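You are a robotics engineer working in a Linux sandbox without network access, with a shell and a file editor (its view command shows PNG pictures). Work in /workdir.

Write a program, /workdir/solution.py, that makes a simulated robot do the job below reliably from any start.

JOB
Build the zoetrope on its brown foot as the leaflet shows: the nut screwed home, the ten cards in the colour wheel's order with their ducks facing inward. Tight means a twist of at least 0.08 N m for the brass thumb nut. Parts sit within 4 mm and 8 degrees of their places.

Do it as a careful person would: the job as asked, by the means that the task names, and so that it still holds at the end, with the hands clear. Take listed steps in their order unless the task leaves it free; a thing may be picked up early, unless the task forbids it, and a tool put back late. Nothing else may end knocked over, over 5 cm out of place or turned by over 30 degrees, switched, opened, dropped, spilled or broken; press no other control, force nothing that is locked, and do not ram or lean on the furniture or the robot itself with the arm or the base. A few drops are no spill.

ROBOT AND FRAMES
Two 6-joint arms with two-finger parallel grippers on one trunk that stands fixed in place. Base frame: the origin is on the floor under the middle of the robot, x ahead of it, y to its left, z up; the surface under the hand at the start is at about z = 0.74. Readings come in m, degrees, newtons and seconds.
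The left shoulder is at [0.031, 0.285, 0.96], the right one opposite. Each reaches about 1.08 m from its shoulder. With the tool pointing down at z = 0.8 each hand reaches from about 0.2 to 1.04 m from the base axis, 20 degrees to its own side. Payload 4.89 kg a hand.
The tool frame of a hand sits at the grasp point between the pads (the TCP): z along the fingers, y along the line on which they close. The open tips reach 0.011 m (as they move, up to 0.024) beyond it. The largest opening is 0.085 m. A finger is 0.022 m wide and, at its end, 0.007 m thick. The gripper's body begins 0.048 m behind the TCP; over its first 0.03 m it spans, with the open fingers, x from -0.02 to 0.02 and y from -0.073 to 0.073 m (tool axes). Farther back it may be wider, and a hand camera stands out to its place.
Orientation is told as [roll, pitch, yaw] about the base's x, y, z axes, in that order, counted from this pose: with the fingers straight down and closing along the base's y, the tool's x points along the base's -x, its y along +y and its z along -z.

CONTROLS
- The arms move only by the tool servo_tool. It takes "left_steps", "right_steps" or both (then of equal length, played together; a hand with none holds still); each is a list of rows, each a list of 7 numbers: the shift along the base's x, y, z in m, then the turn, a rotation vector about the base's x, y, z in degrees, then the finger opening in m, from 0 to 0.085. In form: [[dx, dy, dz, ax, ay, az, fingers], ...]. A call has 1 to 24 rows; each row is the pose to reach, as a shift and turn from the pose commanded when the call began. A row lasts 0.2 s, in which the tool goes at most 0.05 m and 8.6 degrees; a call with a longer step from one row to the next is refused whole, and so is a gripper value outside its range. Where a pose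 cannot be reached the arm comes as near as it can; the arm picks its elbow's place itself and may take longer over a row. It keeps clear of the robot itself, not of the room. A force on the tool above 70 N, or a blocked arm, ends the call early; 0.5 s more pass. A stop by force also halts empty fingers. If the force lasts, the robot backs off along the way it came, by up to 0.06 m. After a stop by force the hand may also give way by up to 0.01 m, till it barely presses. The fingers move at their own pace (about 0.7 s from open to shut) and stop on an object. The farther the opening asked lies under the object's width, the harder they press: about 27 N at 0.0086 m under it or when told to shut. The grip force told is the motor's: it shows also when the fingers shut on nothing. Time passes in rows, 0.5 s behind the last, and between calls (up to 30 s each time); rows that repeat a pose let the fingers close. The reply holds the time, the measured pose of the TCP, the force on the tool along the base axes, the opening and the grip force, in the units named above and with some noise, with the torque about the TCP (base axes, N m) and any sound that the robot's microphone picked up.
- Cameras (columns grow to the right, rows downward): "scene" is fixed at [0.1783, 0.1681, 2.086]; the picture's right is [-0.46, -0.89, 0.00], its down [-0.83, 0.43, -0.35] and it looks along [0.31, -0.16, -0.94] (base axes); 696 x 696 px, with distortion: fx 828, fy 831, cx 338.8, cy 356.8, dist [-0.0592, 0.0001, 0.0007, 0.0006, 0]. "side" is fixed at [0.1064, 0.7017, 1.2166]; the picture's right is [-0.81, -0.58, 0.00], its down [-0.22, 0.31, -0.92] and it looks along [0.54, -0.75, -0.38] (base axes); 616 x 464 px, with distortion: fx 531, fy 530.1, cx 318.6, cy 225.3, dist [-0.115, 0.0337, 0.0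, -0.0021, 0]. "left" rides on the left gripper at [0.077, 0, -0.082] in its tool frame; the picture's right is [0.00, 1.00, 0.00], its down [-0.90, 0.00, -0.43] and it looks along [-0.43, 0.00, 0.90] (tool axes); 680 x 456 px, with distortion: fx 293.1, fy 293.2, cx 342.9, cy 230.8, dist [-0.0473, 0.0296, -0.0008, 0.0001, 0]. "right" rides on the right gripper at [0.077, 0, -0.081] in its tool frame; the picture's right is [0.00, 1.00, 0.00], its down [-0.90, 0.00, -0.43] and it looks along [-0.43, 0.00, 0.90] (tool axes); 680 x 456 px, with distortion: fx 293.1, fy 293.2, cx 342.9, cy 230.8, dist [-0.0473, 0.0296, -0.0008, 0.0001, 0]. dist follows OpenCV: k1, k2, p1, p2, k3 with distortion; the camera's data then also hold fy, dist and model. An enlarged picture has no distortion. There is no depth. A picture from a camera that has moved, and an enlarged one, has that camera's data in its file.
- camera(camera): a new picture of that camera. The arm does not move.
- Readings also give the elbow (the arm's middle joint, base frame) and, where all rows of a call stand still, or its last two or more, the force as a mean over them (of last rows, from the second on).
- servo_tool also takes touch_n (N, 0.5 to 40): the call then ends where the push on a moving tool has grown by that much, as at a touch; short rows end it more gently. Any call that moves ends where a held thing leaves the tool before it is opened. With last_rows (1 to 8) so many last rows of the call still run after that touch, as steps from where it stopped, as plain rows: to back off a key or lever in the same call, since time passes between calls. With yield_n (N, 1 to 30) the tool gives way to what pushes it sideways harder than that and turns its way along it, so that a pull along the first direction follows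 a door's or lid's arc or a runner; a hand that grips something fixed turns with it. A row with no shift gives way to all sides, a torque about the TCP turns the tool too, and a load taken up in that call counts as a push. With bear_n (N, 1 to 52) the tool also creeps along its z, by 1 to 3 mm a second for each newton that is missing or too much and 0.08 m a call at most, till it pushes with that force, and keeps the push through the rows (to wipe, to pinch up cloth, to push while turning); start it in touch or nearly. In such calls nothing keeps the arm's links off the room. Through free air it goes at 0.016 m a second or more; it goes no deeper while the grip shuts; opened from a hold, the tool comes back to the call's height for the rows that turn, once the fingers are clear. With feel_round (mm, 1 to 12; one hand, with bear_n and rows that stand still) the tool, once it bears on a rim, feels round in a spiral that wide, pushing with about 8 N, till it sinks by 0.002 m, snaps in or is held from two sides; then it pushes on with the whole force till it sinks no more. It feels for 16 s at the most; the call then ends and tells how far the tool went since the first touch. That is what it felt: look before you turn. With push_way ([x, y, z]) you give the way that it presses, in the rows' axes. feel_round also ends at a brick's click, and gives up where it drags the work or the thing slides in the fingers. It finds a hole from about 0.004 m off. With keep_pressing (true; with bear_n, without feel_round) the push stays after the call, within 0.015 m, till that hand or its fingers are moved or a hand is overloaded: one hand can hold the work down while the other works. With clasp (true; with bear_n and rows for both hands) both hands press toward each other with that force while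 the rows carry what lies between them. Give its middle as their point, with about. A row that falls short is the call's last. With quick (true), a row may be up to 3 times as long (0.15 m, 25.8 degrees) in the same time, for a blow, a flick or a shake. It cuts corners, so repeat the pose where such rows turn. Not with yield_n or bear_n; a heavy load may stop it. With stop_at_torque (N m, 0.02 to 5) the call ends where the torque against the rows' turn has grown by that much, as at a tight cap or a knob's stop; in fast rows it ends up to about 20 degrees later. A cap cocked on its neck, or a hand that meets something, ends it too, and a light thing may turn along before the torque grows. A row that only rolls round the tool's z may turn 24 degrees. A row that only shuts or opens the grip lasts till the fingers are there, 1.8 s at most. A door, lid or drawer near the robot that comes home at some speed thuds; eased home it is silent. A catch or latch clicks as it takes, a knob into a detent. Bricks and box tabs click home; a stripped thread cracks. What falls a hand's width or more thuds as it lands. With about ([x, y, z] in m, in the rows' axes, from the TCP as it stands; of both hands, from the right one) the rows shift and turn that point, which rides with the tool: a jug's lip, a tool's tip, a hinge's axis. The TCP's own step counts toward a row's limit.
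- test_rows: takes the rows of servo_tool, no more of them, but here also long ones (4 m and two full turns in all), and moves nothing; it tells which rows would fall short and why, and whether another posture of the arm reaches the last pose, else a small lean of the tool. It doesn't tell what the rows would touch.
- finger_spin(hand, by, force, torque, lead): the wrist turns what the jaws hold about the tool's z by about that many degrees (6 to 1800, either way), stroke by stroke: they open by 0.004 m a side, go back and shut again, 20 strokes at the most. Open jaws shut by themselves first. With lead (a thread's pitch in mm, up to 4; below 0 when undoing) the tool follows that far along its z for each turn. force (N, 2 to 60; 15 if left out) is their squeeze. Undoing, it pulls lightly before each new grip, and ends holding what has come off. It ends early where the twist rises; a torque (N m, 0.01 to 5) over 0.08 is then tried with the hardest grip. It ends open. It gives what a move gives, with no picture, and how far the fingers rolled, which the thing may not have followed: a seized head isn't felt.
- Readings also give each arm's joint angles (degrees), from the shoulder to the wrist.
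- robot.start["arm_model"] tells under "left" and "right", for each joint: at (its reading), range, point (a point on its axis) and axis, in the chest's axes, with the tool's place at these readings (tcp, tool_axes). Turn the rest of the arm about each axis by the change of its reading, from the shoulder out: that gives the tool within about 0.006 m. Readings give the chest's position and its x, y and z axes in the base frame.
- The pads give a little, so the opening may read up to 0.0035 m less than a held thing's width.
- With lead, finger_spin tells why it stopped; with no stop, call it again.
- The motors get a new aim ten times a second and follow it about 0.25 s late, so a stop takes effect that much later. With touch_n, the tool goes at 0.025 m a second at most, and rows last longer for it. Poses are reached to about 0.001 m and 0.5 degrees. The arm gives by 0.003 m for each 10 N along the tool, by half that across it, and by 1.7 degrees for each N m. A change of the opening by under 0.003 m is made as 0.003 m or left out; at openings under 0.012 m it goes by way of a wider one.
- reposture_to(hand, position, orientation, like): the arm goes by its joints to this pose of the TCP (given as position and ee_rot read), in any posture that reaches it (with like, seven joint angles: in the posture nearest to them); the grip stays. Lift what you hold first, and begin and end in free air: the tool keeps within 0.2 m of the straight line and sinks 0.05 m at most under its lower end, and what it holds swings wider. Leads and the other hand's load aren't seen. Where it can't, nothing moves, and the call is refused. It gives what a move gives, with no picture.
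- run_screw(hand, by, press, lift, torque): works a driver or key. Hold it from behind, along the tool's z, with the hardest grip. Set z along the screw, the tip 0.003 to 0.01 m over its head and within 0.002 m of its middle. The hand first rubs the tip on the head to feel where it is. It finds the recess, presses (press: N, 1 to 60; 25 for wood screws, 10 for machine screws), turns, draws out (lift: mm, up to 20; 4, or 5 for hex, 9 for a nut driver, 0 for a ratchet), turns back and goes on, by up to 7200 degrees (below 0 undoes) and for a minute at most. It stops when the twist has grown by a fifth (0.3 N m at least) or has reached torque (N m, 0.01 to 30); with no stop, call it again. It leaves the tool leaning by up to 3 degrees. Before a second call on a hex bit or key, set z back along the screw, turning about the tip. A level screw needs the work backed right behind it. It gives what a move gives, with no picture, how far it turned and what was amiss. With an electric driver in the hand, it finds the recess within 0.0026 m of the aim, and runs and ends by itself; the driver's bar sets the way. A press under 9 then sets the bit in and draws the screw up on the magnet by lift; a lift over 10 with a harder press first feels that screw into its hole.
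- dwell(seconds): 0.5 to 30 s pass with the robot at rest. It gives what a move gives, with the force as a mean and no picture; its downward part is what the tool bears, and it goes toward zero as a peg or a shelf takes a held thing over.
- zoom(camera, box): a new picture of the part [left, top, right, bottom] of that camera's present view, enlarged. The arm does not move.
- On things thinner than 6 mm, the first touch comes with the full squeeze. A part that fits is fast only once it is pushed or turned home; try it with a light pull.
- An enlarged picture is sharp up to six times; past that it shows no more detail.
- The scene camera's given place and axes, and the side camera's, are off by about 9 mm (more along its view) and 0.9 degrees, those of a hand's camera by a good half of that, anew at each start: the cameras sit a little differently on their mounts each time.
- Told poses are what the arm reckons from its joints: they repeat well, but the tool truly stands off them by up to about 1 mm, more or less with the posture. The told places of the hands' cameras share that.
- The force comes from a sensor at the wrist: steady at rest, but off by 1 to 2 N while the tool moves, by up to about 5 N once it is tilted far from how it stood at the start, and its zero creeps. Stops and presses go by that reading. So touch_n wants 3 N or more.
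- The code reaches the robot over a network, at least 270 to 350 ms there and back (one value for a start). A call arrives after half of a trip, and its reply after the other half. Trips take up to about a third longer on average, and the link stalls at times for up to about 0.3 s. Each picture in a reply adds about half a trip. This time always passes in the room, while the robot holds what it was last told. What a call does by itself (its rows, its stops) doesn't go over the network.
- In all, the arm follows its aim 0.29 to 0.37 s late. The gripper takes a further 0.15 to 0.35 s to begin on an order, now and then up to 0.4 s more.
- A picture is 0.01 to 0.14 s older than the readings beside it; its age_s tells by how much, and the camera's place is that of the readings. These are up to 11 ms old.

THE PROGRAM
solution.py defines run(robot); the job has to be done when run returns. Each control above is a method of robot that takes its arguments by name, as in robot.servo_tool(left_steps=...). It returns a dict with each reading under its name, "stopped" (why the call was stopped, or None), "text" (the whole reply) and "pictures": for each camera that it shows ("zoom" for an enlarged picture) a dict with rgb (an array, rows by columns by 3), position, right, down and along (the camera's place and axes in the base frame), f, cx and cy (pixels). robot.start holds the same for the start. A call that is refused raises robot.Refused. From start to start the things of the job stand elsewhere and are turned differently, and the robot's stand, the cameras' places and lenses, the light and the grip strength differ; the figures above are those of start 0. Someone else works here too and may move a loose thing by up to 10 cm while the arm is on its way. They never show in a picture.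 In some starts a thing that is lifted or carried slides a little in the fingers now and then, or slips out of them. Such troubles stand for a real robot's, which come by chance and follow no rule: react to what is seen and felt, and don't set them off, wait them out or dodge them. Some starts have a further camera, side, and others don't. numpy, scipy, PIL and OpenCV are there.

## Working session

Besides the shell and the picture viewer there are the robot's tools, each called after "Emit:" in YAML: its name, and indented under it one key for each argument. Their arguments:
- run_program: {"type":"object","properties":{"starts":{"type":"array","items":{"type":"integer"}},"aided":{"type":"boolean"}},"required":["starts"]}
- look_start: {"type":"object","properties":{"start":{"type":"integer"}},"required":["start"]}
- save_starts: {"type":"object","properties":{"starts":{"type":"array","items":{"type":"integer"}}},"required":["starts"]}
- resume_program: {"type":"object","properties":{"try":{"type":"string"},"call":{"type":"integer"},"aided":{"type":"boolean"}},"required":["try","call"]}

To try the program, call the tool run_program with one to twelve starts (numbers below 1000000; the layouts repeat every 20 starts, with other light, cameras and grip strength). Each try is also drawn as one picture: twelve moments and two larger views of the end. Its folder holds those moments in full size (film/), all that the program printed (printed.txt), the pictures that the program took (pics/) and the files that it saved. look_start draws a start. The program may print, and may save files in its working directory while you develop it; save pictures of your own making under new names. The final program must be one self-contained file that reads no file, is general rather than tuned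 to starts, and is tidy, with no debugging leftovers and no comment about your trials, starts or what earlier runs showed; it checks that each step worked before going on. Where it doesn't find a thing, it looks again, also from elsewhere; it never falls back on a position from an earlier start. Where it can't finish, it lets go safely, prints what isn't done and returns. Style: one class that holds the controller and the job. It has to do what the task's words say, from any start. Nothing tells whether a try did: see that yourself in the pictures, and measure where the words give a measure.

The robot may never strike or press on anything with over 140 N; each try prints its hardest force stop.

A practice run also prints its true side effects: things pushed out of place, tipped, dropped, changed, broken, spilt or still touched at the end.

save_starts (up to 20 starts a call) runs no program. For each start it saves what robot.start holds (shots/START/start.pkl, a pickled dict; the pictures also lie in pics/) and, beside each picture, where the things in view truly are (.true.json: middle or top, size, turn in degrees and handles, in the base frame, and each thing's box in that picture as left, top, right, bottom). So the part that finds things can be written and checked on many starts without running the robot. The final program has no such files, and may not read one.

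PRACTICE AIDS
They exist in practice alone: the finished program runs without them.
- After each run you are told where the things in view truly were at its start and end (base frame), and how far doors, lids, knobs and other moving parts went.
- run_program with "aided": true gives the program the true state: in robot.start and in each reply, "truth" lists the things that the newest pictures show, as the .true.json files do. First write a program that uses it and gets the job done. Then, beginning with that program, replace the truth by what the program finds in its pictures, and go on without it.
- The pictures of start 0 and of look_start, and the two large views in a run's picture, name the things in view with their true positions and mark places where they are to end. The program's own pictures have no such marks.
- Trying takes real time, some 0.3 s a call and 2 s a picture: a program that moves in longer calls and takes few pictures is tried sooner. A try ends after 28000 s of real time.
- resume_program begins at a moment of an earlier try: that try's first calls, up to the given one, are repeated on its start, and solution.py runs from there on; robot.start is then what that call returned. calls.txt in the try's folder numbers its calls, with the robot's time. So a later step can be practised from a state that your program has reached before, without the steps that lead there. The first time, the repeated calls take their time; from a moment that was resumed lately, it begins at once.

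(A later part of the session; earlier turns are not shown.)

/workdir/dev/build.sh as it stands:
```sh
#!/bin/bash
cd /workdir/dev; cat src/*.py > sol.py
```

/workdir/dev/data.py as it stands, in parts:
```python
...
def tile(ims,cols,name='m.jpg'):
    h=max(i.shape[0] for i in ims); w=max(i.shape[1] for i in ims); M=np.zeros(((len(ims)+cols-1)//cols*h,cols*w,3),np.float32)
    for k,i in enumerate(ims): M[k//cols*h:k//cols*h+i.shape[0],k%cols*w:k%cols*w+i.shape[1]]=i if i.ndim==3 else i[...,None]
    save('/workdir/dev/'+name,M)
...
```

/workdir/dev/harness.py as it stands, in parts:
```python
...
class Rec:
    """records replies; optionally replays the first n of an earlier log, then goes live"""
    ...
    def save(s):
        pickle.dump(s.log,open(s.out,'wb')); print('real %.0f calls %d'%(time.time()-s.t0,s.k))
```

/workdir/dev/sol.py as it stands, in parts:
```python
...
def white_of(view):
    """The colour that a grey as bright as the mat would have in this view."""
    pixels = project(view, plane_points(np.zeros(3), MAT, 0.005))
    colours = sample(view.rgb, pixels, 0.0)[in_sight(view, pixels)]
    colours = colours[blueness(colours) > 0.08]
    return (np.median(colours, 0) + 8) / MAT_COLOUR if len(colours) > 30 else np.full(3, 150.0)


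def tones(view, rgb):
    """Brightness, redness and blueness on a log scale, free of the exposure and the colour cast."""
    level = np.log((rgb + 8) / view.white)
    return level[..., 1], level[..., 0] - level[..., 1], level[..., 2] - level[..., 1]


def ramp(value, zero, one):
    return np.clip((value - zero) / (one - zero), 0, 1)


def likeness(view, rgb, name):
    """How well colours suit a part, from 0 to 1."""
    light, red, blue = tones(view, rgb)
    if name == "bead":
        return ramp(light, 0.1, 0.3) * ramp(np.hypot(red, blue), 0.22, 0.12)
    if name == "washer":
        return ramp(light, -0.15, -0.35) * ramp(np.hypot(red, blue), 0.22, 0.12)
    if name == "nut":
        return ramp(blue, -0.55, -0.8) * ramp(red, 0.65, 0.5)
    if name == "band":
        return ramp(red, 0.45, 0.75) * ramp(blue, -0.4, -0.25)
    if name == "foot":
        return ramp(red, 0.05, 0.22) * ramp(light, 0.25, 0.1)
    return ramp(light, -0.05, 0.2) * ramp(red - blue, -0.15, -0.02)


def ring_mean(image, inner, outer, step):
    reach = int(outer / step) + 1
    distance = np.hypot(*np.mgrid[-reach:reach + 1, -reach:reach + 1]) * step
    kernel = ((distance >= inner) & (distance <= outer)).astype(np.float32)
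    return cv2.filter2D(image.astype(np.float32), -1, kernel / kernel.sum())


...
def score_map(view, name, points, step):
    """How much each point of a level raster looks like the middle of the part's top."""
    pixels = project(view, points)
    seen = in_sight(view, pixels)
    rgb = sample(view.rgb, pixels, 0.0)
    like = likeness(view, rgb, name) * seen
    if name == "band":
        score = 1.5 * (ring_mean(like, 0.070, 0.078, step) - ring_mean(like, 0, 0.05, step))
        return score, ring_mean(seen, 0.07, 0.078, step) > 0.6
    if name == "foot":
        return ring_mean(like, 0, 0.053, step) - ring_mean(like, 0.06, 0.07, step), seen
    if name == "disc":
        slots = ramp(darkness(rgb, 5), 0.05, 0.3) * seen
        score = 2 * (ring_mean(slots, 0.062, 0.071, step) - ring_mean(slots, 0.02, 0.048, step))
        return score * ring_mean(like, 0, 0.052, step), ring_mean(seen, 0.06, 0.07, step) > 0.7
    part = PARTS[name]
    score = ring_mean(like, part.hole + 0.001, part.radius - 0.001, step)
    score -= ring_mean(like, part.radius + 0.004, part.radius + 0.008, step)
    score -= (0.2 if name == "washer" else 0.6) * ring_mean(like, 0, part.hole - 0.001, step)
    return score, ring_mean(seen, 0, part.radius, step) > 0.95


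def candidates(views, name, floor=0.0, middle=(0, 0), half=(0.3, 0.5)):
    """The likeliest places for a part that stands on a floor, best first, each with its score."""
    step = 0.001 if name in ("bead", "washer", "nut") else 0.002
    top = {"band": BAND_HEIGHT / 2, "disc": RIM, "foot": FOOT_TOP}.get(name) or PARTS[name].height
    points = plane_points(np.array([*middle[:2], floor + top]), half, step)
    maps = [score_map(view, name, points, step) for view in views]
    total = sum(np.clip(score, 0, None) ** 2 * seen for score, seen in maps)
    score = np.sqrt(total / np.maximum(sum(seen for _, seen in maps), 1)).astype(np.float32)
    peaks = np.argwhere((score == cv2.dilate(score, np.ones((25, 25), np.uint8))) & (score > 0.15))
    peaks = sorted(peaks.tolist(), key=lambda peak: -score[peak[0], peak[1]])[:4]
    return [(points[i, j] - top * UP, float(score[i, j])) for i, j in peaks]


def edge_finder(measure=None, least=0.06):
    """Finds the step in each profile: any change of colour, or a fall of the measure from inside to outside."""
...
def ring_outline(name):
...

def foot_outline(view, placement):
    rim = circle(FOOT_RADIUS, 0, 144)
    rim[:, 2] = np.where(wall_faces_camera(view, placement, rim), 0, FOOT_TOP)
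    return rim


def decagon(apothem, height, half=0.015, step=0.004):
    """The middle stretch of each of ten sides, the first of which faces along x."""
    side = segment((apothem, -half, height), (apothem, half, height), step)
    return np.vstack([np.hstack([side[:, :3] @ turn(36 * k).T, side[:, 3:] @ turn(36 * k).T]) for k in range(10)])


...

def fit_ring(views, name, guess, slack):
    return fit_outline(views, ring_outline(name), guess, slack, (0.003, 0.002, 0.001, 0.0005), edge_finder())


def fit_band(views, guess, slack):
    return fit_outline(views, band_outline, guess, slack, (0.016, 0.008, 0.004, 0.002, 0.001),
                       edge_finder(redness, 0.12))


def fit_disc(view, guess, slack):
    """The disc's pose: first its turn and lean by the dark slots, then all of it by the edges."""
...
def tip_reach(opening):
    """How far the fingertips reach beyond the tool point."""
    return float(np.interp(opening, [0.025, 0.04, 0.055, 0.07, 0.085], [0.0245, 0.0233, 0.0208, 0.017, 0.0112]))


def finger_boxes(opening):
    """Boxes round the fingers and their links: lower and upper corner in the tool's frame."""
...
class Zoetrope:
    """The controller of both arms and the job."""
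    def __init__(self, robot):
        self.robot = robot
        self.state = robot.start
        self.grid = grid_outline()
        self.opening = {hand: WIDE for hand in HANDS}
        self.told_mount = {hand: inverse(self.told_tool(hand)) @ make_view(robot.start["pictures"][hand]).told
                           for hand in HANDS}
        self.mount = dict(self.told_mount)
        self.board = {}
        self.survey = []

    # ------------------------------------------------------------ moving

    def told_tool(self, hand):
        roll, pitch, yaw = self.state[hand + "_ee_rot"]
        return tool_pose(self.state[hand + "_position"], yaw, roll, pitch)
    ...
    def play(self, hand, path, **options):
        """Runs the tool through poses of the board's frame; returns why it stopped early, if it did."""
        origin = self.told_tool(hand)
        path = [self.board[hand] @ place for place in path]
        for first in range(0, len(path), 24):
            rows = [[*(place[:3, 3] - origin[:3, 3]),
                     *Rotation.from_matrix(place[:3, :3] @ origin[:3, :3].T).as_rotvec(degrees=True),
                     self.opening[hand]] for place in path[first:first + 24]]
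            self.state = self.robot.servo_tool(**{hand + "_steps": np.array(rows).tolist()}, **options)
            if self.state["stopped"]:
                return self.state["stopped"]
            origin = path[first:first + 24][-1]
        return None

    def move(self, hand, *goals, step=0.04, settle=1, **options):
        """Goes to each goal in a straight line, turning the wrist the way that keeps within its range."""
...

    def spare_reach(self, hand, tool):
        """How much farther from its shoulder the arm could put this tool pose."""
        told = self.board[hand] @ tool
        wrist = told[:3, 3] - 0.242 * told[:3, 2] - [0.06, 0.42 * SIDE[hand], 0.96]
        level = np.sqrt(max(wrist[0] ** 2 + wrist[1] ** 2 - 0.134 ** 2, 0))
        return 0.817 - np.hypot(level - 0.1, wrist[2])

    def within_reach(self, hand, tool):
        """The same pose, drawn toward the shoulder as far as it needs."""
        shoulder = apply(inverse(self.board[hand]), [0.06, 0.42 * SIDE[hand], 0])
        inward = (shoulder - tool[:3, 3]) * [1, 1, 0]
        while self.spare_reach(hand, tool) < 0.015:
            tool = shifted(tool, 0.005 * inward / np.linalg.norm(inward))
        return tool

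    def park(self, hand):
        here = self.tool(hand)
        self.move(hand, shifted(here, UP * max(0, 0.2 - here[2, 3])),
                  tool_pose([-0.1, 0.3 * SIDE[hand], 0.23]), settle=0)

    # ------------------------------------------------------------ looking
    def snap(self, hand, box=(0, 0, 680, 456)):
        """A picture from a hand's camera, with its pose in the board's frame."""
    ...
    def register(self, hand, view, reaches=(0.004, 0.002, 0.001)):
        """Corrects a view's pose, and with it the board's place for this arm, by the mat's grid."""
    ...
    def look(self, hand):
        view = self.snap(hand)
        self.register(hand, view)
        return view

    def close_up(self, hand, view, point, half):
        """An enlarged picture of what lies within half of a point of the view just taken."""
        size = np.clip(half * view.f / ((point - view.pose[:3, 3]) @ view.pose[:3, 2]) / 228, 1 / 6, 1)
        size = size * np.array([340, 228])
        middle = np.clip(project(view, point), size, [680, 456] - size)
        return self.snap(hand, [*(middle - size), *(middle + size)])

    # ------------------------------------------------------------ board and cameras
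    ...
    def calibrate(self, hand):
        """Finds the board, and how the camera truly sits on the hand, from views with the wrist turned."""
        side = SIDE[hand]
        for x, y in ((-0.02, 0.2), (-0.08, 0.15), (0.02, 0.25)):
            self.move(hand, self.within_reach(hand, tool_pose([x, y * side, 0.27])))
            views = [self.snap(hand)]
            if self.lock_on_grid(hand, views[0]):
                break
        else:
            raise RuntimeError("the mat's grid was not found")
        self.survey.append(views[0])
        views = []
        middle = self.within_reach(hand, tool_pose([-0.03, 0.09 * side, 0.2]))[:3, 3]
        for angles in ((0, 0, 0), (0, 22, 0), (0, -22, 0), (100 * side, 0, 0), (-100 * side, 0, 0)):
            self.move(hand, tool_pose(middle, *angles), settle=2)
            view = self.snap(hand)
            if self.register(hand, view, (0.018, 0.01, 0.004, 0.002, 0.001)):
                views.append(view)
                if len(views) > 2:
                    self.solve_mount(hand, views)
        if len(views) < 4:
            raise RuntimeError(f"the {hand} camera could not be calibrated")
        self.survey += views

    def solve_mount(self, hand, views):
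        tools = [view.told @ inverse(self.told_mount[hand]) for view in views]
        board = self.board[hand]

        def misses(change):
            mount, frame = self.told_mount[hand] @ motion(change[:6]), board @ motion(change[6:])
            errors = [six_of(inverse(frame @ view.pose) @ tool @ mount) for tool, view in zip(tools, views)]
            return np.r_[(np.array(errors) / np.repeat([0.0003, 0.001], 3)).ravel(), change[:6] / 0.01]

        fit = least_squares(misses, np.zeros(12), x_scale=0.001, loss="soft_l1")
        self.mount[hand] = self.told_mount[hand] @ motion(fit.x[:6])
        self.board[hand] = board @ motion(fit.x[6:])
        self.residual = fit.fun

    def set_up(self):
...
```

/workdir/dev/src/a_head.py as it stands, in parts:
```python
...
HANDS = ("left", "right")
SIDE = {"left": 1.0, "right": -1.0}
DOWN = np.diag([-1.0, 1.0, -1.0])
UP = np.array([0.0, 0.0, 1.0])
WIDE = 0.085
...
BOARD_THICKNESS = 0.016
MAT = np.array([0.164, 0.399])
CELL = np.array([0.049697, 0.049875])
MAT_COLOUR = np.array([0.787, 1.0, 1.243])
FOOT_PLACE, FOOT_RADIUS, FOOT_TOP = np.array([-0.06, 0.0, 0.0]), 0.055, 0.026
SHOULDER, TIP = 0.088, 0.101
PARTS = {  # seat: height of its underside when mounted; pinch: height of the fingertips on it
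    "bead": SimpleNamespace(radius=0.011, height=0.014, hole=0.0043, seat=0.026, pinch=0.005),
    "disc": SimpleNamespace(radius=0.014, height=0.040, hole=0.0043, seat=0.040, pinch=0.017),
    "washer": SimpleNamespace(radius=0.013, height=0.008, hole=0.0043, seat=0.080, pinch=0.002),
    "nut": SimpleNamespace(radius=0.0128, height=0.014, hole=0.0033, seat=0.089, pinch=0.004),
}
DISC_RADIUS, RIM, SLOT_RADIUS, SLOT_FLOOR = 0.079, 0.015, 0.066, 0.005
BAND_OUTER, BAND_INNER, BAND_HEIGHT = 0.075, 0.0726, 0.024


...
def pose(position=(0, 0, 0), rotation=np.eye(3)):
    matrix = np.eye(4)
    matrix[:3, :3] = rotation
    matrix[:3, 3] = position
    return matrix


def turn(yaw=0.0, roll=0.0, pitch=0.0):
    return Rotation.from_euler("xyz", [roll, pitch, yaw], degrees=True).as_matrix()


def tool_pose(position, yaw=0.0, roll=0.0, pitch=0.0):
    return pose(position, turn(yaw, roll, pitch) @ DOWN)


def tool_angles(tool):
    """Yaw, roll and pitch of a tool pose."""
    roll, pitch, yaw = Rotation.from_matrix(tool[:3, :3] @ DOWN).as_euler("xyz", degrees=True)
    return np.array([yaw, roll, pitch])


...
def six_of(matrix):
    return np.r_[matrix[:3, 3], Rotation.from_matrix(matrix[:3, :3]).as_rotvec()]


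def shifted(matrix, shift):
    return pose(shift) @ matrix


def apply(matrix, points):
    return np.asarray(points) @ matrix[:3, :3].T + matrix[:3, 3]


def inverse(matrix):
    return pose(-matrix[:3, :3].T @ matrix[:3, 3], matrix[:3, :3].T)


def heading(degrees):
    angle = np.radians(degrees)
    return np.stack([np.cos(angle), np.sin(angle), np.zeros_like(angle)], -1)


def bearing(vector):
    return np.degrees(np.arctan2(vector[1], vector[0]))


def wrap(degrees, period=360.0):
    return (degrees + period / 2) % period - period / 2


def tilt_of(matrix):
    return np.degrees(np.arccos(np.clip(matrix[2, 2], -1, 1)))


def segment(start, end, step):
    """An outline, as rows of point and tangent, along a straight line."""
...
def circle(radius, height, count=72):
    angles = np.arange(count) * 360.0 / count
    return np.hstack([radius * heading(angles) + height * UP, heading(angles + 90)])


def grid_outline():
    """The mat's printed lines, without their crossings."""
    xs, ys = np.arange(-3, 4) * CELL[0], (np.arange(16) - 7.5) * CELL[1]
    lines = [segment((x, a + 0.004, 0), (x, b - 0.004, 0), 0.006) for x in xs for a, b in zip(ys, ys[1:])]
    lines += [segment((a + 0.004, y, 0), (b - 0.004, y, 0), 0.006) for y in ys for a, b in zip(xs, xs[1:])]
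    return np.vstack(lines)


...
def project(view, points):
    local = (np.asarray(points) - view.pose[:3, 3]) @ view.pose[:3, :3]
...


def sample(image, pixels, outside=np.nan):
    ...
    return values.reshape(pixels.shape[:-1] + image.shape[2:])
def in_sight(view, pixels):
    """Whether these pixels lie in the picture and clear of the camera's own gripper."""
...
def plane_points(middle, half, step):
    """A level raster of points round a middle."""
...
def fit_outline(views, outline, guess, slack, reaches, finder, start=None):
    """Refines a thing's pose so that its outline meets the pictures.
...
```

View /workdir/dev/m.jpg

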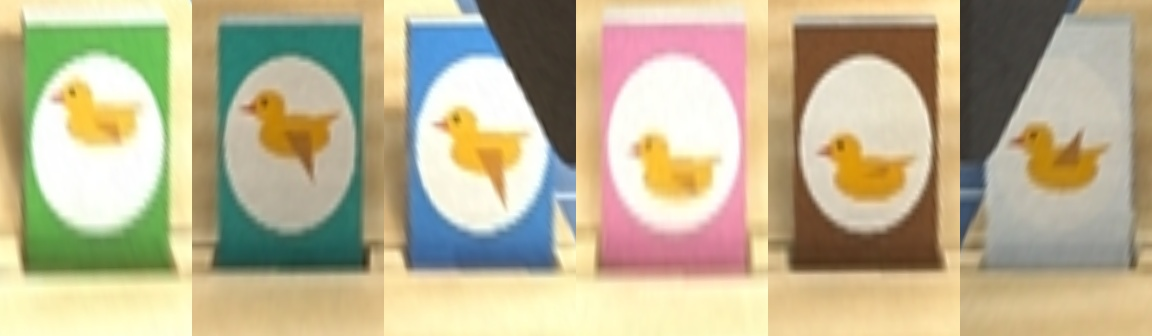

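```bash
cd /workdir/dev; python - <<'E'
s=open('src/a_head.py').read()
s=s.replace("BAND_OUTER, BAND_INNER, BAND_HEIGHT = 0.075, 0.0726, 0.024\n",'''BAND_OUTER, BAND_INNER, BAND_HEIGHT, BAND_PINCH = 0.0746, 0.0721, 0.024, 0.009
CARD_WIDTH, CARD_THICKNESS, CARD_HEIGHT, CARD_PINCH = 0.036, 0.0024, 0.072, 0.020
CARD_TOPS = PARTS["disc"].seat + SLOT_FLOOR + CARD_HEIGHT
RACK_CORNERS, RACK_TOP, RACK_FLOOR = np.array([[-0.116, -0.351], [0.064, -0.118]]), 0.016, 0.004
RACK_ROWS = {-0.1: (-0.175, -0.235, -0.295), -0.025: (-0.145, -0.205, -0.265, -0.325), 0.05: (-0.175, -0.235, -0.295)}
PEGS = ((0.08, 0.035), (0.08, 0.105))
WHEEL = np.array([-0.0785, 0.3385, 0.0])
COLOURS = {  # redness and blueness on a card; brightness, redness and blueness on the wheel
    "red": ((1.00, -0.12), (-0.34, 0.77, -0.05)), "orange": ((0.59, -0.73), (0.18, 0.26, -0.34)),
    "yellow": ((0.24, -0.95), (0.44, -0.01, -0.45)), "green": ((-0.56, -0.68), (0.40, -0.53, -0.59)),
    "teal": ((-0.95, -0.08), (0.41, -0.87, -0.01)), "blue": ((-0.61, 0.38), (0.25, -0.49, 0.25)),
    "purple": ((0.35, 0.60), (-0.15, 0.34, 0.57)), "pink": ((0.41, 0.19), (0.28, 0.16, 0.15)),
    "brown": ((0.37, -0.43), (-0.12, 0.30, -0.33)), "white": ((0.00, 0.00), (0.47, -0.03, 0.04)),
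}
''')
s=s.replace("FOOT_PLACE, FOOT_RADIUS, FOOT_TOP = np.array([-0.06, 0.0, 0.0]), 0.055, 0.026\nSHOULDER, TIP = 0.088, 0.101","FOOT_PLACE, FOOT_RADIUS, FOOT_TOP = np.array([-0.06, 0.0, 0.0]), 0.055, 0.026\nSHOULDER, THREAD_START, TIP, TIP_RADIUS = 0.088, 0.095, 0.101, 0.0021")
s=s.replace("xs, ys = np.arange(-3, 4) * CELL[0], (np.arange(16) - 7.5) * CELL[1]","xs, ys = np.arange(-3, 4) * CELL[0] - 0.00025, (np.arange(16) - 7.5) * CELL[1] - 0.00025")
open('src/a_head.py','w').write(s)
s=open('src/a_parts.py').read()
s=s.replace("return ramp(blue, -0.55, -0.8) * ramp(red, 0.65, 0.5)","return ramp(blue, -0.65, -0.85) * ramp(red, 0.55, 0.45)")
s=s.replace('''    if name == "foot":
        return ramp(red, 0.05, 0.22) * ramp(light, 0.25, 0.1)
''','')
s=s.replace('''    if name == "foot":
        return ring_mean(like, 0, 0.053, step) - ring_mean(like, 0.06, 0.07, step), seen
''','')
s=s.replace(''', "foot": FOOT_TOP}''','}')
s=s.replace('''    return score, ring_mean(seen, 0, part.radius, step) > 0.95
''','''    if name == "washer":
        score *= 1 - 0.6 * (np.linalg.norm((points - WHEEL)[..., :2], axis=-1) < 0.02)
    return score, ring_mean(seen, 0, part.radius, step) > 0.95
''')
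a=s.index("def foot_outline"); b=s.index("def decagon")
s=s[:a]+s[b:]
a=s.index("def fit_ring"); b=s.index("def fit_band")
s=s[:a]+'''def raster(*ranges):
    """The motions for every combination of shifts along x, y, z (m) and turns about them (degrees)."""
    six = np.stack(np.meshgrid(*ranges, indexing="ij"), -1).reshape(-1, 6).astype(float)
    motions = np.tile(np.eye(4), (len(six), 1, 1))
    motions[:, :3, 3], motions[:, :3, :3] = six[:, :3], Rotation.from_rotvec(six[:, 3:], degrees=True).as_matrix()
    return motions


def spread(half, step):
    return np.arange(-round(half / step), round(half / step) + 1) * step


def best_guess(view, outline, guesses, width):
    """The guess whose outline runs along the most change of colour, taken over this width."""
    scale = view.f / ((guesses[len(guesses) // 2, :3, 3] - view.pose[:3, 3]) @ view.pose[:3, 2])
    level = cv2.GaussianBlur(np.log(view.rgb + 30), (0, 0), max(0.7, 0.4 * width * scale))
    side = np.cross(outline[:, 3:], UP)
    side = np.where(np.linalg.norm(side, axis=1, keepdims=True) > 0.5, side, [1.0, 0, 0])
    scores = []
    for batch in np.array_split(guesses, len(guesses) // 2000 + 1):
        first, second = (project(view, (outline[:, :3] + sign * width * side) @ batch[:, :3, :3].transpose(0, 2, 1)
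                                 + batch[:, None, :3, 3]) for sign in (-1, 1))
        change = np.linalg.norm(sample(level, first) - sample(level, second), axis=-1)
        scores.append((np.tanh(np.nan_to_num(change) / 0.25) * in_sight(view, first)).mean(1))
    return guesses[np.concatenate(scores).argmax()]


def fit_ring(view, name, guess, slack, motions):
    outline = ring_outline(name)
    start = best_guess(view, outline(view, guess)[::2], guess @ motions, 0.0007)
    return fit_outline([view], outline, guess, slack, (0.002, 0.001, 0.0005), edge_finder(), start)


def card_outline():
    """The lower edges of a card's face, and the rim of the white oval on it."""
    x, y, angles = CARD_WIDTH / 2, CARD_THICKNESS / 2, np.radians(np.arange(150, 390, 8))
    oval = np.c_[0.0165 * np.cos(angles), np.full(len(angles), y), 0.0418 + 0.0225 * np.sin(angles)]
    along = np.gradient(oval, axis=0)
    return np.vstack([segment((-x, y, 0), (x, y, 0), 0.0015), segment((-x, y, 0), (-x, y, 0.045), 0.002),
                      segment((x, y, 0), (x, y, 0.045), 0.002),
                      np.hstack([oval, along / np.linalg.norm(along, axis=1, keepdims=True)])[5:-5]])


def card_colour(view, place, heights):
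    """Redness and blueness of a card's face at these heights on it, or None if they are not in sight."""
    points = [[x, CARD_THICKNESS / 2, z] for x in np.linspace(-0.014, 0.014, 9) for z in heights]
    pixels = project(view, apply(place, points))[None]
    colours = sample(view.rgb, pixels)[in_sight(view, pixels)]
    return np.array(tones(view, np.median(colours, 0))[1:]) if len(colours) > 5 else None


def name_colours(samples, kind):
    """Gives each of ten samples its own colour's name; also returns the worst mismatch."""
    known = np.array([values[kind] for values in COLOURS.values()])
    cost = np.linalg.norm(np.array(samples)[:, None] - known, axis=-1)
    rows, columns = linear_sum_assignment(cost ** 2)
    return [list(COLOURS)[k] for k in columns], cost[rows, columns].max()


'''+s[b:]
s+='''

def terrain(point, disc_mounted):
    """The height of what a loose thing would lie on at this place."""
    from_foot = np.linalg.norm((point - FOOT_PLACE)[:2])
    if disc_mounted and from_foot < 0.056:
        return PARTS["disc"].seat + SLOT_FLOOR
    if from_foot < FOOT_RADIUS and not disc_mounted:
        return FOOT_TOP
    if (point[:2] > RACK_CORNERS[0]).all() and (point[:2] < RACK_CORNERS[1]).all():
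        return RACK_TOP
    return 0.0 if (np.abs(point[:2]) < MAT + 0.002).all() else -BOARD_THICKNESS
'''
open('src/a_parts.py','w').write(s)
s=open('src/b_robot.py').read()
s=s.replace('''        self.survey = []
''','''        self.survey = []
        self.axis = FOOT_PLACE.copy()
        self.loose = {}
        self.rack = {}
        self.done = []
''')
s=s.replace('''    def spare_reach(self''','''    def set_fingers(self, hand, opening):
        self.opening[hand] = opening
        self.state = self.robot.servo_tool(**{hand + "_steps": [[0, 0, 0, 0, 0, 0, opening]] * 2})

    def width(self, hand):
        return self.state[hand + "_grip_width"]

    def rise(self, hand, height):
        """The present tool pose, raised to at least this height."""
        here = self.tool(hand)
        return shifted(here, UP * max(0, height - here[2, 3]))

    def wrist_middle(self, hand, position):
        """The yaw at which the wrist stands in the middle of its range."""
        way = apply(self.board[hand], position)[:2] - [0.06, 0.42 * SIDE[hand]]
        offset = np.degrees(np.arcsin(0.134 / max(np.linalg.norm(way), 0.2)))
        return bearing(way) + SIDE[hand] * offset - bearing(self.board[hand][:3, 0])

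    def twist(self, hand, tool):
        return abs(tool_angles(tool)[0] - self.wrist_middle(hand, tool[:3, 3]))

    def spare_reach(self''')
s=s.replace('''        here = self.tool(hand)
        self.move(hand, shifted(here, UP * max(0, 0.2 - here[2, 3])),
                  tool_pose([-0.1, 0.3 * SIDE[hand], 0.23]), settle=0)
''','''        self.move(hand, self.within_reach(hand, self.rise(hand, 0.18)),
                  tool_pose([-0.1, 0.3 * SIDE[hand], 0.23]), settle=0)

    def travel(self, hand, goal, height=0.16, **options):
        """Goes up to a clear height, over to the goal and down to it, with the other arm out of the way."""
        other = HANDS[1 - HANDS.index(hand)]
        if np.linalg.norm((self.tool(other) - goal)[:2, 3]) < options.pop("apart", 0.26):
            self.make_room(other, goal)
        over = shifted(goal, UP * max(0, height - goal[2, 3]))
        return self.move(hand, self.within_reach(hand, self.rise(hand, height)),
                         self.within_reach(hand, over), goal, **options)

    def make_room(self, hand, place):
        y = SIDE[hand] * max(0.3, SIDE[hand] * place[1, 3] + 0.3)
        self.move(hand, self.within_reach(hand, self.rise(hand, 0.18)), tool_pose([-0.1, y, 0.23]), settle=0)

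    def viewpoint(self, hand, camera, yaw=0.0, roll=0.0, pitch=0.0):
        """The tool pose that puts the hand's camera at this place."""
        tool = tool_pose((0, 0, 0), yaw, roll, pitch)
        return shifted(tool, camera - apply(tool, self.mount[hand][:3, 3]))
''')
s=s.replace('''        view = self.snap(hand)
        self.register(hand, view)
        return view
''','''        view = self.snap(hand)
        self.register(hand, view)
        view.white = white_of(view)
        return view
''')
s=s.replace('''        return self.snap(hand, [*(middle - size), *(middle + size)])
''','''        near = self.snap(hand, [*(middle - size), *(middle + size)])
        near.white = view.white
        return near
''')
s=s.replace("        self.survey += views\n","        self.survey += views\n        for view in self.survey:\n            view.white = white_of(view)\n")
s=s.replace("        self.residual = fit.fun\n","")
s=s.replace("""            if self.state["stopped"]:
""","""            if self.state["stopped"]:
                self.say(hand, 'STOP ' + self.state["stopped"][:110])  #DBG
""")
s+='''
    def say(self, hand, *text):  #DBG
        t = self.tool(hand); l = self.state  #DBG
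        print('[%d %.0fs]' % (getattr(self.robot, 'k', 0), l['time_s']), hand[0], *text, '| tcp', (t[:3, 3] * 1000).round(1), tool_angles(t).round(1), 'F', l[hand + '_wrist_force'], 'w', l[hand + '_grip_width'])  #DBG
'''
open('src/b_robot.py','w').write(s)
E
cat > src/c_job.py <<'E'

    # ------------------------------------------------------------ finding things

    def sweep(self):
        """Fresh views of the whole board and the table round it."""
        self.survey = []
        for hand in HANDS:
            self.opening[hand] = WIDE
            for x, y in ((0.09, 0.22), (0.06, 0.04), (-0.1, 0.08), (-0.1, 0.3)):
                self.travel(hand, self.within_reach(hand, tool_pose([x, y * SIDE[hand], 0.23])))
                self.survey.append(self.look(hand))

    def take_stock(self):
        """Notes where the loose parts seem to lie, so as to keep clear of them."""
        for name in ("bead", "disc", "washer", "nut", "band"):
            found = [] if name in self.done else candidates(self.survey, name)
            if found:
                self.loose[name] = pose(found[0][0])
            print('stock', name, [((p[:2] * 1000).round(), round(s, 2)) for p, s in found[:2]])  #DBG

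    def measure(self, hand, name, near):
        """The pose of a loose part that the hand's camera sees in the neighbourhood of a place, or None."""
        view = self.look(hand)
        for point, _ in candidates([view], name, near[2], near, (0.2, 0.2))[:2]:
            if name == "band":
                place, _, share = fit_band([view], pose(point), [0.01, 0.01, 0.008, 8, 8, 1e-3])
            elif name == "disc":
                place, _, share = fit_disc(self.close_up(hand, view, point, 0.1), pose(point),
                                           [0.015, 0.015, 0.008, 8, 8, 20])
            else:
                shifts = spread(0.003, 0.001)
                place, _, share = fit_ring(self.close_up(hand, view, point, 0.03), name, pose(point),
                                           [0.003, 0.003, 0.0002, 0.1, 0.1, 1e-3], raster(shifts, shifts, 0, 0, 0, 0))
            self.say(hand, 'measure', name, (place[:3, 3] * 1000).round(1), 'tilt %.1f share %.2f' % (tilt_of(place), share))  #DBG
            if share > 0.4:
                return place
        return None

    def find(self, name):
        """Looks closely at the likely places of a part; surveys the board afresh if it is at none."""
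        for attempt in range(3):
            if attempt:
                self.sweep()
                self.take_stock()
            for point, _ in candidates(self.survey, name)[:2]:
                hand = "left" if point[1] > 0 else "right"
                self.opening[hand] = WIDE
                self.travel(hand, self.within_reach(hand, tool_pose([*point[:2] + [0.02, 0], 0.16])))
                place = self.measure(hand, name, point)
                if place is not None:
                    return place
        raise RuntimeError(f"the {name} was not found")

    def view_spindle(self, hand):
        """Looks straight down the spindle and measures where it stands; returns the view."""
        camera = self.axis + 0.235 * UP
        tools = [self.viewpoint(hand, camera, yaw) for yaw in range(-120, 121, 15)]
        now = tool_angles(self.tool(hand))[0]
        tool = min(tools, key=lambda t: abs(tool_angles(t)[0] - now) + 1e4 * max(0, 0.02 - self.spare_reach(hand, t))
                   + 1e3 * (self.twist(hand, t) > 160))
        self.travel(hand, tool, settle=2)
        view = self.look(hand)
        near, rim, shifts = self.close_up(hand, view, self.axis + TIP * UP, 0.022), circle(TIP_RADIUS, 0, 36), spread(0.003, 0.0002)
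        guess = pose(FOOT_PLACE + TIP * UP)
        start = best_guess(near, rim, guess @ raster(shifts, shifts, 0, 0, 0, 0), 0.0003)
        tip, _, share = fit_outline([near], rim, start, [0.001, 0.001, 1e-5, 0.01, 0.01, 0.01], (0.0004, 0.0003),
                                    edge_finder(least=0.02))
        self.say(hand, 'spindle', (tip[:3, 3] * 1000).round(2), 'share %.2f' % share)  #DBG
        if share > 0.5:
            self.axis = tip[:3, 3] * [1, 1, 0]
        return view, near, share > 0.5

    # ------------------------------------------------------------ picking things up

    def obstacles(self, skip):
        """Points on everything that stands on or beside the board."""
        def wall(points, top):
            return np.vstack([points * [1, 1, 0] + z * UP for z in np.arange(top, -0.001, -0.012)])

        def post(place, radius, top):
            return wall(circle(radius, 0, int(radius * 900) + 6)[:, :3] + place, top)

        points = [plane_points(np.r_[RACK_CORNERS.mean(0), RACK_TOP], np.ptp(RACK_CORNERS, axis=0) / 2, 0.008).reshape(-1, 3),
                  post(self.axis, FOOT_RADIUS, FOOT_TOP), post(self.axis, 0.066, 0.01), post(self.axis, 0.004, TIP)]
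        points += [post(np.r_[peg, 0], 0.003, 0.008) for peg in PEGS]
        points += [wall(segment((x, y - 0.018, 0), (x, y + 0.018, 0), 0.006)[:, :3], RACK_FLOOR + CARD_HEIGHT)
                   for x, y in (place[:2, 3] for place in self.rack.values())]
        points += [segment((0.19 + 0.577 * z, -0.21, z), (0.19 + 0.577 * z, 0.21, z), 0.01)[:, :3]
                   for z in np.arange(0, 0.24, 0.012)]
        points += [wall(segment((-0.2, 0.445, 0), (0.2, 0.445, 0), 0.01)[:, :3], 0.08)]
        if "disc" in self.done:
            points += [post(self.axis, DISC_RADIUS, PARTS["disc"].seat + RIM), post(self.axis, 0.014, SHOULDER)]
        if len(self.rack) < 10:
            points += [post(self.axis, 0.068, CARD_TOPS)]
        for name, place in self.loose.items():
            if name == skip:
                continue
            if name in ("band", "disc"):
                points.append(post(place[:3, 3], DISC_RADIUS, BAND_HEIGHT + 0.012))
            if name != "band":
                points.append(post(place[:3, 3], PARTS[name].radius, place[2, 3] + PARTS[name].height))
        return np.vstack(points)

    def clearance(self, hand, tool, opening, points):
        """The least distance from the gripper and its camera to any of these points."""
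        camera = self.mount[hand][:3, 3]
        boxes = np.array(finger_boxes(opening) + [[(-0.042, -0.05, -0.2), (0.042, 0.05, -0.075)],
                                                  [camera - (0.04, 0.025, 0.03), camera + (0.022, 0.025, 0.016)]])
        local = apply(inverse(tool), points)[:, None]
        return np.linalg.norm(np.maximum(np.maximum(boxes[:, 0] - local, local - boxes[:, 1]), 0), axis=-1).min()

    def grips(self, name, place):
        """The tool poses in which a part can be taken, each with a cost, and the opening they need."""
        tip = tip_reach(0)
        if name == "band":
            wall = np.array([(BAND_OUTER + BAND_INNER) / 2, 0, BAND_HEIGHT - BAND_PINCH + tip])
            return [(place @ pose(rotation=turn(way)) @ tool_pose(wall, yaw), 0.0)
                    for way in range(0, 360, 10) for yaw in (-90, 90)], 0.024
        part, options = PARTS[name], []
        for lean in (0,) if name == "disc" else (0, -8, -16, -24):
            corner = 0.011 * np.sin(np.radians(abs(lean)))
            reach = tool_pose([0.25 * corner, 0, part.pinch + corner], pitch=lean) @ pose([0, 0, -tip])
            options += [(place @ pose(rotation=turn(yaw)) @ reach, 0.04 * abs(lean) + 0.3 * (lean != 0))
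                        for yaw in range(0, 360, 15)]
        return options, 2 * part.radius + 0.016

    def plan_grip(self, name, place):
        """The hand, tool pose and opening that take a part with the most room and reach to spare."""
        options, opening = self.grips(name, place)
        points = self.obstacles(name)
        points = points[np.linalg.norm((points - place[:3, 3])[:, :2], axis=1) < 0.2]
        best = (np.inf, None, None)
        for hand in HANDS:
            for tool, cost in options:
                hover = shifted(tool, 0.06 * UP)
                spare = min(self.spare_reach(hand, tool), self.spare_reach(hand, hover))
                cost += 0.003 * self.twist(hand, tool) + 10 * max(0, 0.05 - spare) - 3 * SIDE[hand] * place[1, 3]
                if spare < 0.01 or self.twist(hand, tool) > 150 or abs(tool_angles(tool)[0]) > 165 or cost > best[0]:
                    continue
                cost += 300 * max(0, 0.012 - self.clearance(hand, tool, opening, points))
                sight = np.linspace(apply(tool, [0, 0, 0.012]), apply(hover, self.mount[hand][:3, 3]), 16)
                cost += 100 * max(0, 0.016 - np.linalg.norm(points[:, None] - sight, axis=-1).min())
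                best = min(best, (cost, hand, tool), key=lambda option: option[0])
        if best[1] is None:
            raise RuntimeError(f"the {name} lies out of reach")
        print('plan', name, best[1], tool_angles(best[2]).round(), 'cost %.2f clear %.1f spare %.0f' % (best[0], 1000 * self.clearance(best[1], best[2], opening, points), 1000 * self.spare_reach(best[1], best[2])))  #DBG
        return best[1], best[2], opening

    def holds(self, hand, thickness):
        return thickness - 0.0045 < self.width(hand) < thickness + 0.002 and self.width(hand) > 0.001

    def pick(self, name):
        """Takes a loose part; returns the hand and the part's pose in the tool's frame, or None."""
        place = self.find(name)
        for _ in range(4):
            self.loose[name] = place
            hand, tool, self.opening[hand] = self.plan_grip(name, place)
            self.travel(hand, shifted(tool, 0.06 * UP), settle=2)
            seen = self.measure(hand, name, place[:3, 3])
            if seen is None:
                return None
            shift, place = (seen - place)[:3, 3], seen
            if np.linalg.norm(shift) < 0.004:
                break
        else:
            return None
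        tool = shifted(tool, shift * [1, 1, 0.5])
        self.move(hand, tool @ pose([0, 0, -0.035]), settle=0)
        self.move(hand, tool, step=0.005, touch_n=5)
        if np.linalg.norm((self.tool(hand) - tool)[:3, 3]) < 0.003:
            self.set_fingers(hand, 0.0)
            self.say(hand, 'gripped', name)  #DBG
            if self.holds(hand, BAND_OUTER - BAND_INNER if name == "band" else 2 * PARTS[name].radius):
                held = inverse(self.tool(hand)) @ place
                self.move(hand, shifted(self.tool(hand), 0.025 * UP), step=0.008, settle=0)
                return hand, held
            self.set_fingers(hand, self.grips(name, place)[1])
        self.move(hand, shifted(tool, 0.06 * UP))
        return None

    # ------------------------------------------------------------ parts on the spindle

    def bring(self, hand, held, goal, drop=0.006):
        """Brings a held part down to a pose in steps, each of which corrects what the last one missed."""
        for rest in (drop, drop / 2, 0, 0, 0):
            target = shifted(goal, rest * UP)
            miss = (target - self.tool(hand) @ held)[:3, 3]
            if rest == 0 and np.hypot(*miss[:2]) < 0.0004 and abs(miss[2]) < 0.001:
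                break
            here = self.tool(hand)
            wanted = target @ inverse(held)
            if np.linalg.norm(six_of(inverse(here) @ wanted)[3:]) < np.radians(0.7):
                wanted = shifted(here, miss)
            if self.move(hand, wanted, settle=2):
                break
        self.say(hand, 'brought', ((self.tool(hand) @ held - goal)[:3, 3] * 1000).round(2))  #DBG

    def level_goal(self, hand, held, position):
        """A level pose there for a held round part, turned so that the arm is at ease."""
        def strain(goal):
            tool = goal @ inverse(held)
            return 0.002 * self.twist(hand, tool) - 10 * min(self.spare_reach(hand, tool), 0.05)

        return min((pose(position, turn(yaw)) for yaw in range(0, 360, 5)), key=strain)

    def measure_held(self, hand, name, held):
        """Where a ring or the disc sits in the fingers now, or None if it is gone."""
        if not self.holds(hand, 2 * PARTS[name].radius):
            return None
        view = self.look(hand)
        guess = view.tool @ held
        if name == "disc":
            near = view
            place, _, share = fit_disc(near, guess, [0.005, 0.005, 0.005, 5, 5, 20])
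        else:
            near = self.close_up(hand, view, apply(guess, PARTS[name].height * UP), 0.03)
            shifts = spread(0.008, 0.001)
            place, _, share = fit_ring(near, name, near.tool @ held, [0.005, 0.0004, 0.005, 0.5, 10, 1e-3],
                                       raster(shifts, 0, shifts, 0, spread(20, 5), 0))
        self.say(hand, 'held', name, (six_of(inverse(near.tool @ held) @ place) * [1e3, 1e3, 1e3, 57.3, 57.3, 57.3]).round(1), 'share %.2f' % share)  #DBG
        return inverse(near.tool) @ place if share > 0.3 else held

    def put_on_spindle(self, hand, name, held):
        """Lowers a held part down the spindle and lets go of it there; False if it did not get on."""
        part = PARTS[name]
        across = np.cross(np.cross(held[:3, 2], [0, 1.0, 0]), [0, -1.0, 0])
        across /= np.linalg.norm(across)
        held = pose(held[:3, 3] * [1, 0, 1], np.c_[np.cross([0, 1.0, 0], across), [0, 1, 0], across])
        lowest, passed = (THREAD_START, THREAD_START + 0.0025) if name == "nut" else (part.seat, SHOULDER - 0.004)
        for _ in range(4):
            goal = self.level_goal(hand, held, self.axis + (TIP + 0.012) * UP)
            tool = goal @ inverse(held)
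            self.travel(hand, tool, tool[2, 3], settle=2)
            held = self.measure_held(hand, name, held)
            if held is None:
                return False
            goal = pose(self.axis, turn(bearing((self.tool(hand) @ held)[:3, 0])))
            self.bring(hand, held, shifted(goal, (TIP + 0.002) * UP))

            def underside():
                return (self.tool(hand) @ held)[2, 3]

            def lower(height, step):
                return self.move(hand, shifted(self.tool(hand), (height - underside()) * UP), step=step, touch_n=4)

            lower(max(lowest - 0.001, SHOULDER - 0.007), 0.0015)
            if underside() > passed and self.holds(hand, 2 * part.radius):
                self.play(hand, [self.tool(hand)] * 3, bear_n=5, feel_round=2, push_way=[0, 0, -1])
                self.say(hand, 'felt %.1f' % (underside() * 1000))  #DBG
            if not self.holds(hand, 2 * part.radius):
                return False
            if underside() < passed:
                palm = apply(self.tool(hand), [0, 0, -0.044])[2]
                lower(max(lowest + 0.0005, underside() + TIP - palm), 0.004)
                self.say(hand, 'lowered %.1f' % (underside() * 1000))  #DBG
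                self.set_fingers(hand, 2 * part.radius + 0.016)
                return True
            self.move(hand, shifted(self.tool(hand), (TIP + 0.012 - underside()) * UP), step=0.01)
        raise RuntimeError(f"the {name} would not go on the spindle")

    def height_on_spindle(self, hand, name):
        """How high a part's underside is on the spindle, or None if it is not on it."""
        self.opening[hand] = WIDE if name != "nut" else self.opening[hand]
        view, near, _ = self.view_spindle(hand)
        guess = pose(self.axis + PARTS[name].seat * UP)
        if name == "disc":
            place, _, share = max((fit_disc(view, shifted(guess, up * UP), [0.002, 0.002, 0.01, 1, 1, 20])
                                   for up in (0, 0.015, 0.03, 0.045)), key=lambda fit: fit[2])
        else:
            rim = circle(PARTS[name].radius, PARTS[name].height)
            heights = np.arange(-0.002, TIP + 0.002 - PARTS[name].seat, 0.001)
            start = best_guess(near, rim, guess @ raster(0, 0, heights, 0, 0, 0), 0.0006)
            place, _, share = fit_outline([near], rim, start, [0.001, 0.001, 0.004, 0.1, 0.1, 1e-3], (0.001, 0.0005), edge_finder())
        self.say(hand, 'on spindle', name, (place[:3, 3] * 1000).round(1), 'tilt %.1f share %.2f' % (tilt_of(place), share))  #DBG
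        return place[2, 3] if share > 0.4 else None

    def mount_part(self, name):
        for _ in range(6):
            picked = self.pick(name)
            if picked is None:
                continue
            hand, held = picked
            if not self.put_on_spindle(hand, name, held):
                continue
            self.move(hand, self.rise(hand, TIP + 0.04), step=0.02, settle=0)
            height = self.height_on_spindle(hand, name)
            if height is not None:
                self.loose.pop(name, None)
                return hand
        raise RuntimeError(f"the {name} could not be mounted")

    def screw_nut(self, hand):
        """Turns the nut down stroke by stroke until it resists."""
        middle = np.clip(self.wrist_middle(hand, self.axis), -35, 35)
        position = self.axis + (THREAD_START + 0.002 + tip_reach(0)) * UP
        self.opening[hand] = 0.036
        self.travel(hand, tool_pose(position + 0.02 * UP, middle + 138), position[2] + 0.02, settle=2)
        self.look(hand)
        for stroke in range(12):
            self.bring(hand, np.eye(4), tool_pose(position, middle + 138), 0.0 if stroke else 0.006)
            self.set_fingers(hand, 0.0)
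            self.say(hand, 'stroke', stroke, self.state[hand + '_ft_torque'])  #DBG
            start = self.tool(hand)
            rows = [start @ pose(rotation=turn(angle)) for angle in np.linspace(0, 276, 15 if stroke < 6 else 47)[1:]]
            stopped = self.play(hand, rows, bear_n=3, stop_at_torque=0.06)
            self.say(hand, 'turned', self.state[hand + '_ft_torque'])  #DBG
            if stopped:
                for k in range(14):  #DBG
                    self.play(hand, [self.tool(hand) @ pose(rotation=turn(2))] * 3, bear_n=8); self.say(hand, 'tq', self.state[hand + '_ft_torque'], self.state['text'][-100:] if 'sound' in self.state['text'] else '')  #DBG
                    if abs(self.state[hand + '_ft_torque'][2]) > 0.17: break  #DBG
                break
            self.set_fingers(hand, 0.036)
            end = self.tool(hand)
            back = wrap(middle + 138 - tool_angles(end)[0] - 180) + 180
            self.play(hand, [end @ pose(rotation=turn(angle)) for angle in np.linspace(0, -back, 14)[1:]])
        self.set_fingers(hand, 0.036)
        self.move(hand, self.rise(hand, TIP + 0.045), step=0.02, settle=0)
        self.height_on_spindle(hand, "nut")

    # ------------------------------------------------------------ cards

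    def read_rack(self):
        """Notes which card stands where in the rack."""
        for back in (0.1, 0.085, 0.115):
            places, colours = [], []
            self.opening["right"] = WIDE
            for x, ys in RACK_ROWS.items():
                self.travel("right", self.within_reach("right", self.viewpoint("right", np.array([x - back, -0.235, 0.26]))))
                view = self.look("right")
                places += [pose([x, y, RACK_FLOOR], turn(90)) for y in ys]
                colours += [card_colour(view, place, (0.066, 0.068, 0.07)) for place in places[len(colours):]]
            if all(colour is not None for colour in colours):
                names, worst = name_colours(colours, 0)
                print('rack', names, np.round(colours, 2).tolist(), worst)  #DBG
                if worst < 0.45:
                    self.rack = dict(zip(names, places))
                    return
        raise RuntimeError("the cards were not all found in the rack")

    def read_wheel(self):
        """The colours of the wheel, clockwise."""
        radii = np.array([0.026, 0.033, 0.04])[:, None, None]
        for back in (0.04, 0.08, 0.0):
            self.travel("left", self.viewpoint("left", WHEEL + [-back, -0.02, 0.27]))
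            view = self.look("left")
            sectors = [WHEEL + radii * heading(np.array([-8.0, 0.0, 8.0]) - 36 * k) for k in range(10)]
            names, worst = name_colours([tones(view, np.median(sample(view.rgb, project(view, sector), 0.0), (0, 1)))
                                         for sector in sectors], 1)
            print('wheel', names, worst)  #DBG
            if worst < 0.45:
                return names
        raise RuntimeError("the colour wheel could not be read")

    def watch_from(self, hand):
        """Puts a hand's camera where it looks down on the drum from its own side."""
        self.opening[hand] = WIDE
        camera = self.axis + [-0.02, 0.2 * SIDE[hand], 0.33]
        self.travel(hand, self.within_reach(hand, self.viewpoint(hand, camera, 0, -20 * SIDE[hand], 0)), settle=3, apart=0.15)
        return self.look(hand)

    def measure_drum(self, hand, view):
        """The pose of the mounted disc."""
        guess = pose(self.axis + PARTS["disc"].seat * UP)
        place, _, share = fit_disc(self.close_up(hand, view, guess[:3, 3] + RIM * UP, 0.085), guess,
                                   [0.0015, 0.0015, 0.0005, 0.8, 0.8, 20])
        self.say(hand, 'drum', (place[:3, 3] * 1000).round(1), 'yaw %.1f tilt %.1f share %.2f' % (wrap(bearing(place[:3, 0]), 36), tilt_of(place), share))  #DBG
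        return place

    def slot_pose(self, drum, way):
        """The pose for a card in the slot nearest to this bearing: duck inward, leaning in a little."""
        step = 36 * round((way - bearing(drum[:3, 0])) / 36)
        slot = drum @ pose(rotation=turn(step)) @ pose([SLOT_RADIUS, 0, SLOT_FLOOR + 0.004], turn(90))
        return slot @ pose(rotation=turn(roll=-2.3)) @ pose([0, 0, -0.004])

    def measure_card(self, watch, held):
        """Where the card sits in the right hand's fingers, as the left camera sees it."""
        guess = self.tool("right") @ held
        near = self.close_up("left", watch, apply(guess, 0.03 * UP), 0.06)
        start = best_guess(near, card_outline(), guess @ raster(spread(0.01, 0.001), 0, spread(0.012, 0.001), 0, spread(16, 2), 0), 0.0008)
        place, _, share = fit_outline([near], card_outline(), guess, [0.005, 0.0002, 0.005, 0.2, 8, 0.2],
                                      (0.002, 0.001, 0.0006), edge_finder(least=0.03), start)
        self.say("right", 'card', (six_of(inverse(guess) @ place) * [1e3, 1e3, 1e3, 57.3, 57.3, 57.3]).round(1), 'share %.2f' % share, card_colour(near, place, (0.004, 0.008, 0.012)))  #DBG
        return inverse(self.tool("right")) @ place if share > 0.4 else held

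    def set_card(self, colour, watch, way, last):
        hand, place = "right", self.rack[colour]
        held = pose([0, 0, CARD_HEIGHT - CARD_PINCH + tip_reach(0)], DOWN)
        tool = place @ inverse(held)
        self.opening[hand] = 0.016
        self.travel(hand, shifted(tool, 0.03 * UP), 0.155, settle=2, apart=0.15)
        self.look(hand)
        self.move(hand, tool, step=0.005, touch_n=4)
        self.set_fingers(hand, 0.0)
        self.say(hand, 'gripped', colour)  #DBG
        held[2, 3] = self.tool(hand)[2, 3] - RACK_FLOOR
        del self.rack[colour]
        self.move(hand, shifted(self.tool(hand), 0.016 * UP), step=0.005, settle=0)
        drum = pose(self.axis + PARTS["disc"].seat * UP, turn(way))
        outside = shifted(self.slot_pose(drum, way), 0.022 * UP + 0.02 * heading(way)) @ inverse(held)
        self.travel(hand, outside, RACK_FLOOR + CARD_HEIGHT + 0.008 + held[2, 3], settle=2, apart=0.15)
        for _ in range(4):
            view = self.look(hand)
            slot = self.slot_pose(self.measure_drum(hand, view), way)
            held = self.measure_card(watch, held)
            self.bring(hand, held, slot @ pose([0, 0, 0.012]), 0.008)
            self.move(hand, self.tool(hand) @ held @ pose([0, 0, -0.0135]) @ inverse(held), step=0.0015, touch_n=3)
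            depth = (inverse(slot) @ self.tool(hand) @ held)[2, 3]
            self.say(hand, 'in slot %.1f' % (depth * 1000))  #DBG
            if depth < 0.002:
                break
            self.move(hand, shifted(self.tool(hand), 0.012 * UP), settle=2)
        else:
            raise RuntimeError(f"the {colour} card would not go into its slot")
        if not last:
            here, pivot = self.tool(hand), pose(self.axis)
            swing = -90 - (bearing(slot[:3, 3] - self.axis) - 36)
            self.play(hand, [pivot @ pose(rotation=turn(swing * share)) @ inverse(pivot) @ here
                             for share in np.r_[(1 - np.cos(np.linspace(0, np.pi, 11)[1:])) / 2, 1]])
            self.say(hand, 'swung')  #DBG
        self.set_fingers(hand, 0.013)
        self.move(hand, self.tool(hand) @ pose([0, 0, -0.032]), step=0.012, settle=0)

    def set_cards(self):
        order = self.read_wheel()
        self.travel("right", self.viewpoint("right", self.axis + [-0.05, -0.07, 0.25]), settle=2)
        drum = self.measure_drum("right", self.look("right"))
        way = bearing(self.slot_pose(drum, -90)[:3, 3] - self.axis)
        watch = self.watch_from("left")
        for colour in order:
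            self.set_card(colour, watch, way, colour == order[-1])
            way = -90

    # ------------------------------------------------------------ band

    def set_band(self):
        hand, held = self.pick("band")
        other = HANDS[1 - HANDS.index(hand)]
        watch = self.watch_from(other)
        goal = self.level_goal(hand, held, self.axis + (CARD_TOPS + 0.016) * UP)
        tool = goal @ inverse(held)
        self.travel(hand, tool, tool[2, 3], settle=2, apart=0.1)
        for _ in range(2):
            view = self.look(hand)
            place, _, share = fit_band([view, self.close_up(other, watch, goal[:3, 3], 0.1)], view.tool @ held, [0.01, 0.01, 0.01, 8, 8, 1e-3])
            self.say(hand, 'band held', (six_of(inverse(view.tool @ held) @ place) * [1e3, 1e3, 1e3, 57.3, 57.3, 57.3]).round(1), 'share %.2f' % share)  #DBG
            held = inverse(view.tool) @ place
            self.move(hand, goal @ inverse(held), settle=2)
        self.bring(hand, held, shifted(goal, -0.013 * UP))
        room = apply(self.tool(hand), [0, 0, tip_reach(0)])[2] - CARD_TOPS - 0.0015
        self.move(hand, shifted(self.tool(hand), -room * UP), step=0.002, touch_n=3)
        self.say(hand, 'band down', (self.tool(hand) @ held)[:3, 3])  #DBG
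        self.close_up(other, watch, goal[:3, 3], 0.1)  #DBG
        self.set_fingers(hand, 0.016)
        self.move(hand, self.rise(hand, 0.19), step=0.02)
        self.close_up(other, watch, goal[:3, 3], 0.1)  #DBG

    def build(self):
        self.set_up()
        self.read_rack()
        self.travel("right", self.within_reach("right", tool_pose([0.09, -0.2, 0.23])))
        self.survey.append(self.look("right"))
        self.take_stock()
        self.view_spindle("right")
        for name in ("bead", "disc", "washer", "nut"):
            hand = self.mount_part(name)
            self.done.append(name)
        self.screw_nut(hand)
        self.set_cards()
        self.set_band()
        for hand in HANDS:
            self.park(hand)


def run(robot):
    Zoetrope(robot).build()
E
./build.sh; cat > /workdir/solution.py <<'E'
import sys, traceback
sys.path.insert(0,'/workdir/dev')
from sol import *
from harness import Rec
np.set_printoptions(precision=4,suppress=True,linewidth=200)
def run(robot):
    r=Rec(robot); z=Zoetrope(r)
    try: z.build()
    except Exception: traceback.print_exc(file=sys.stdout)
    r.save()
E
python -c "import sol"
```

```text
(no output)
```

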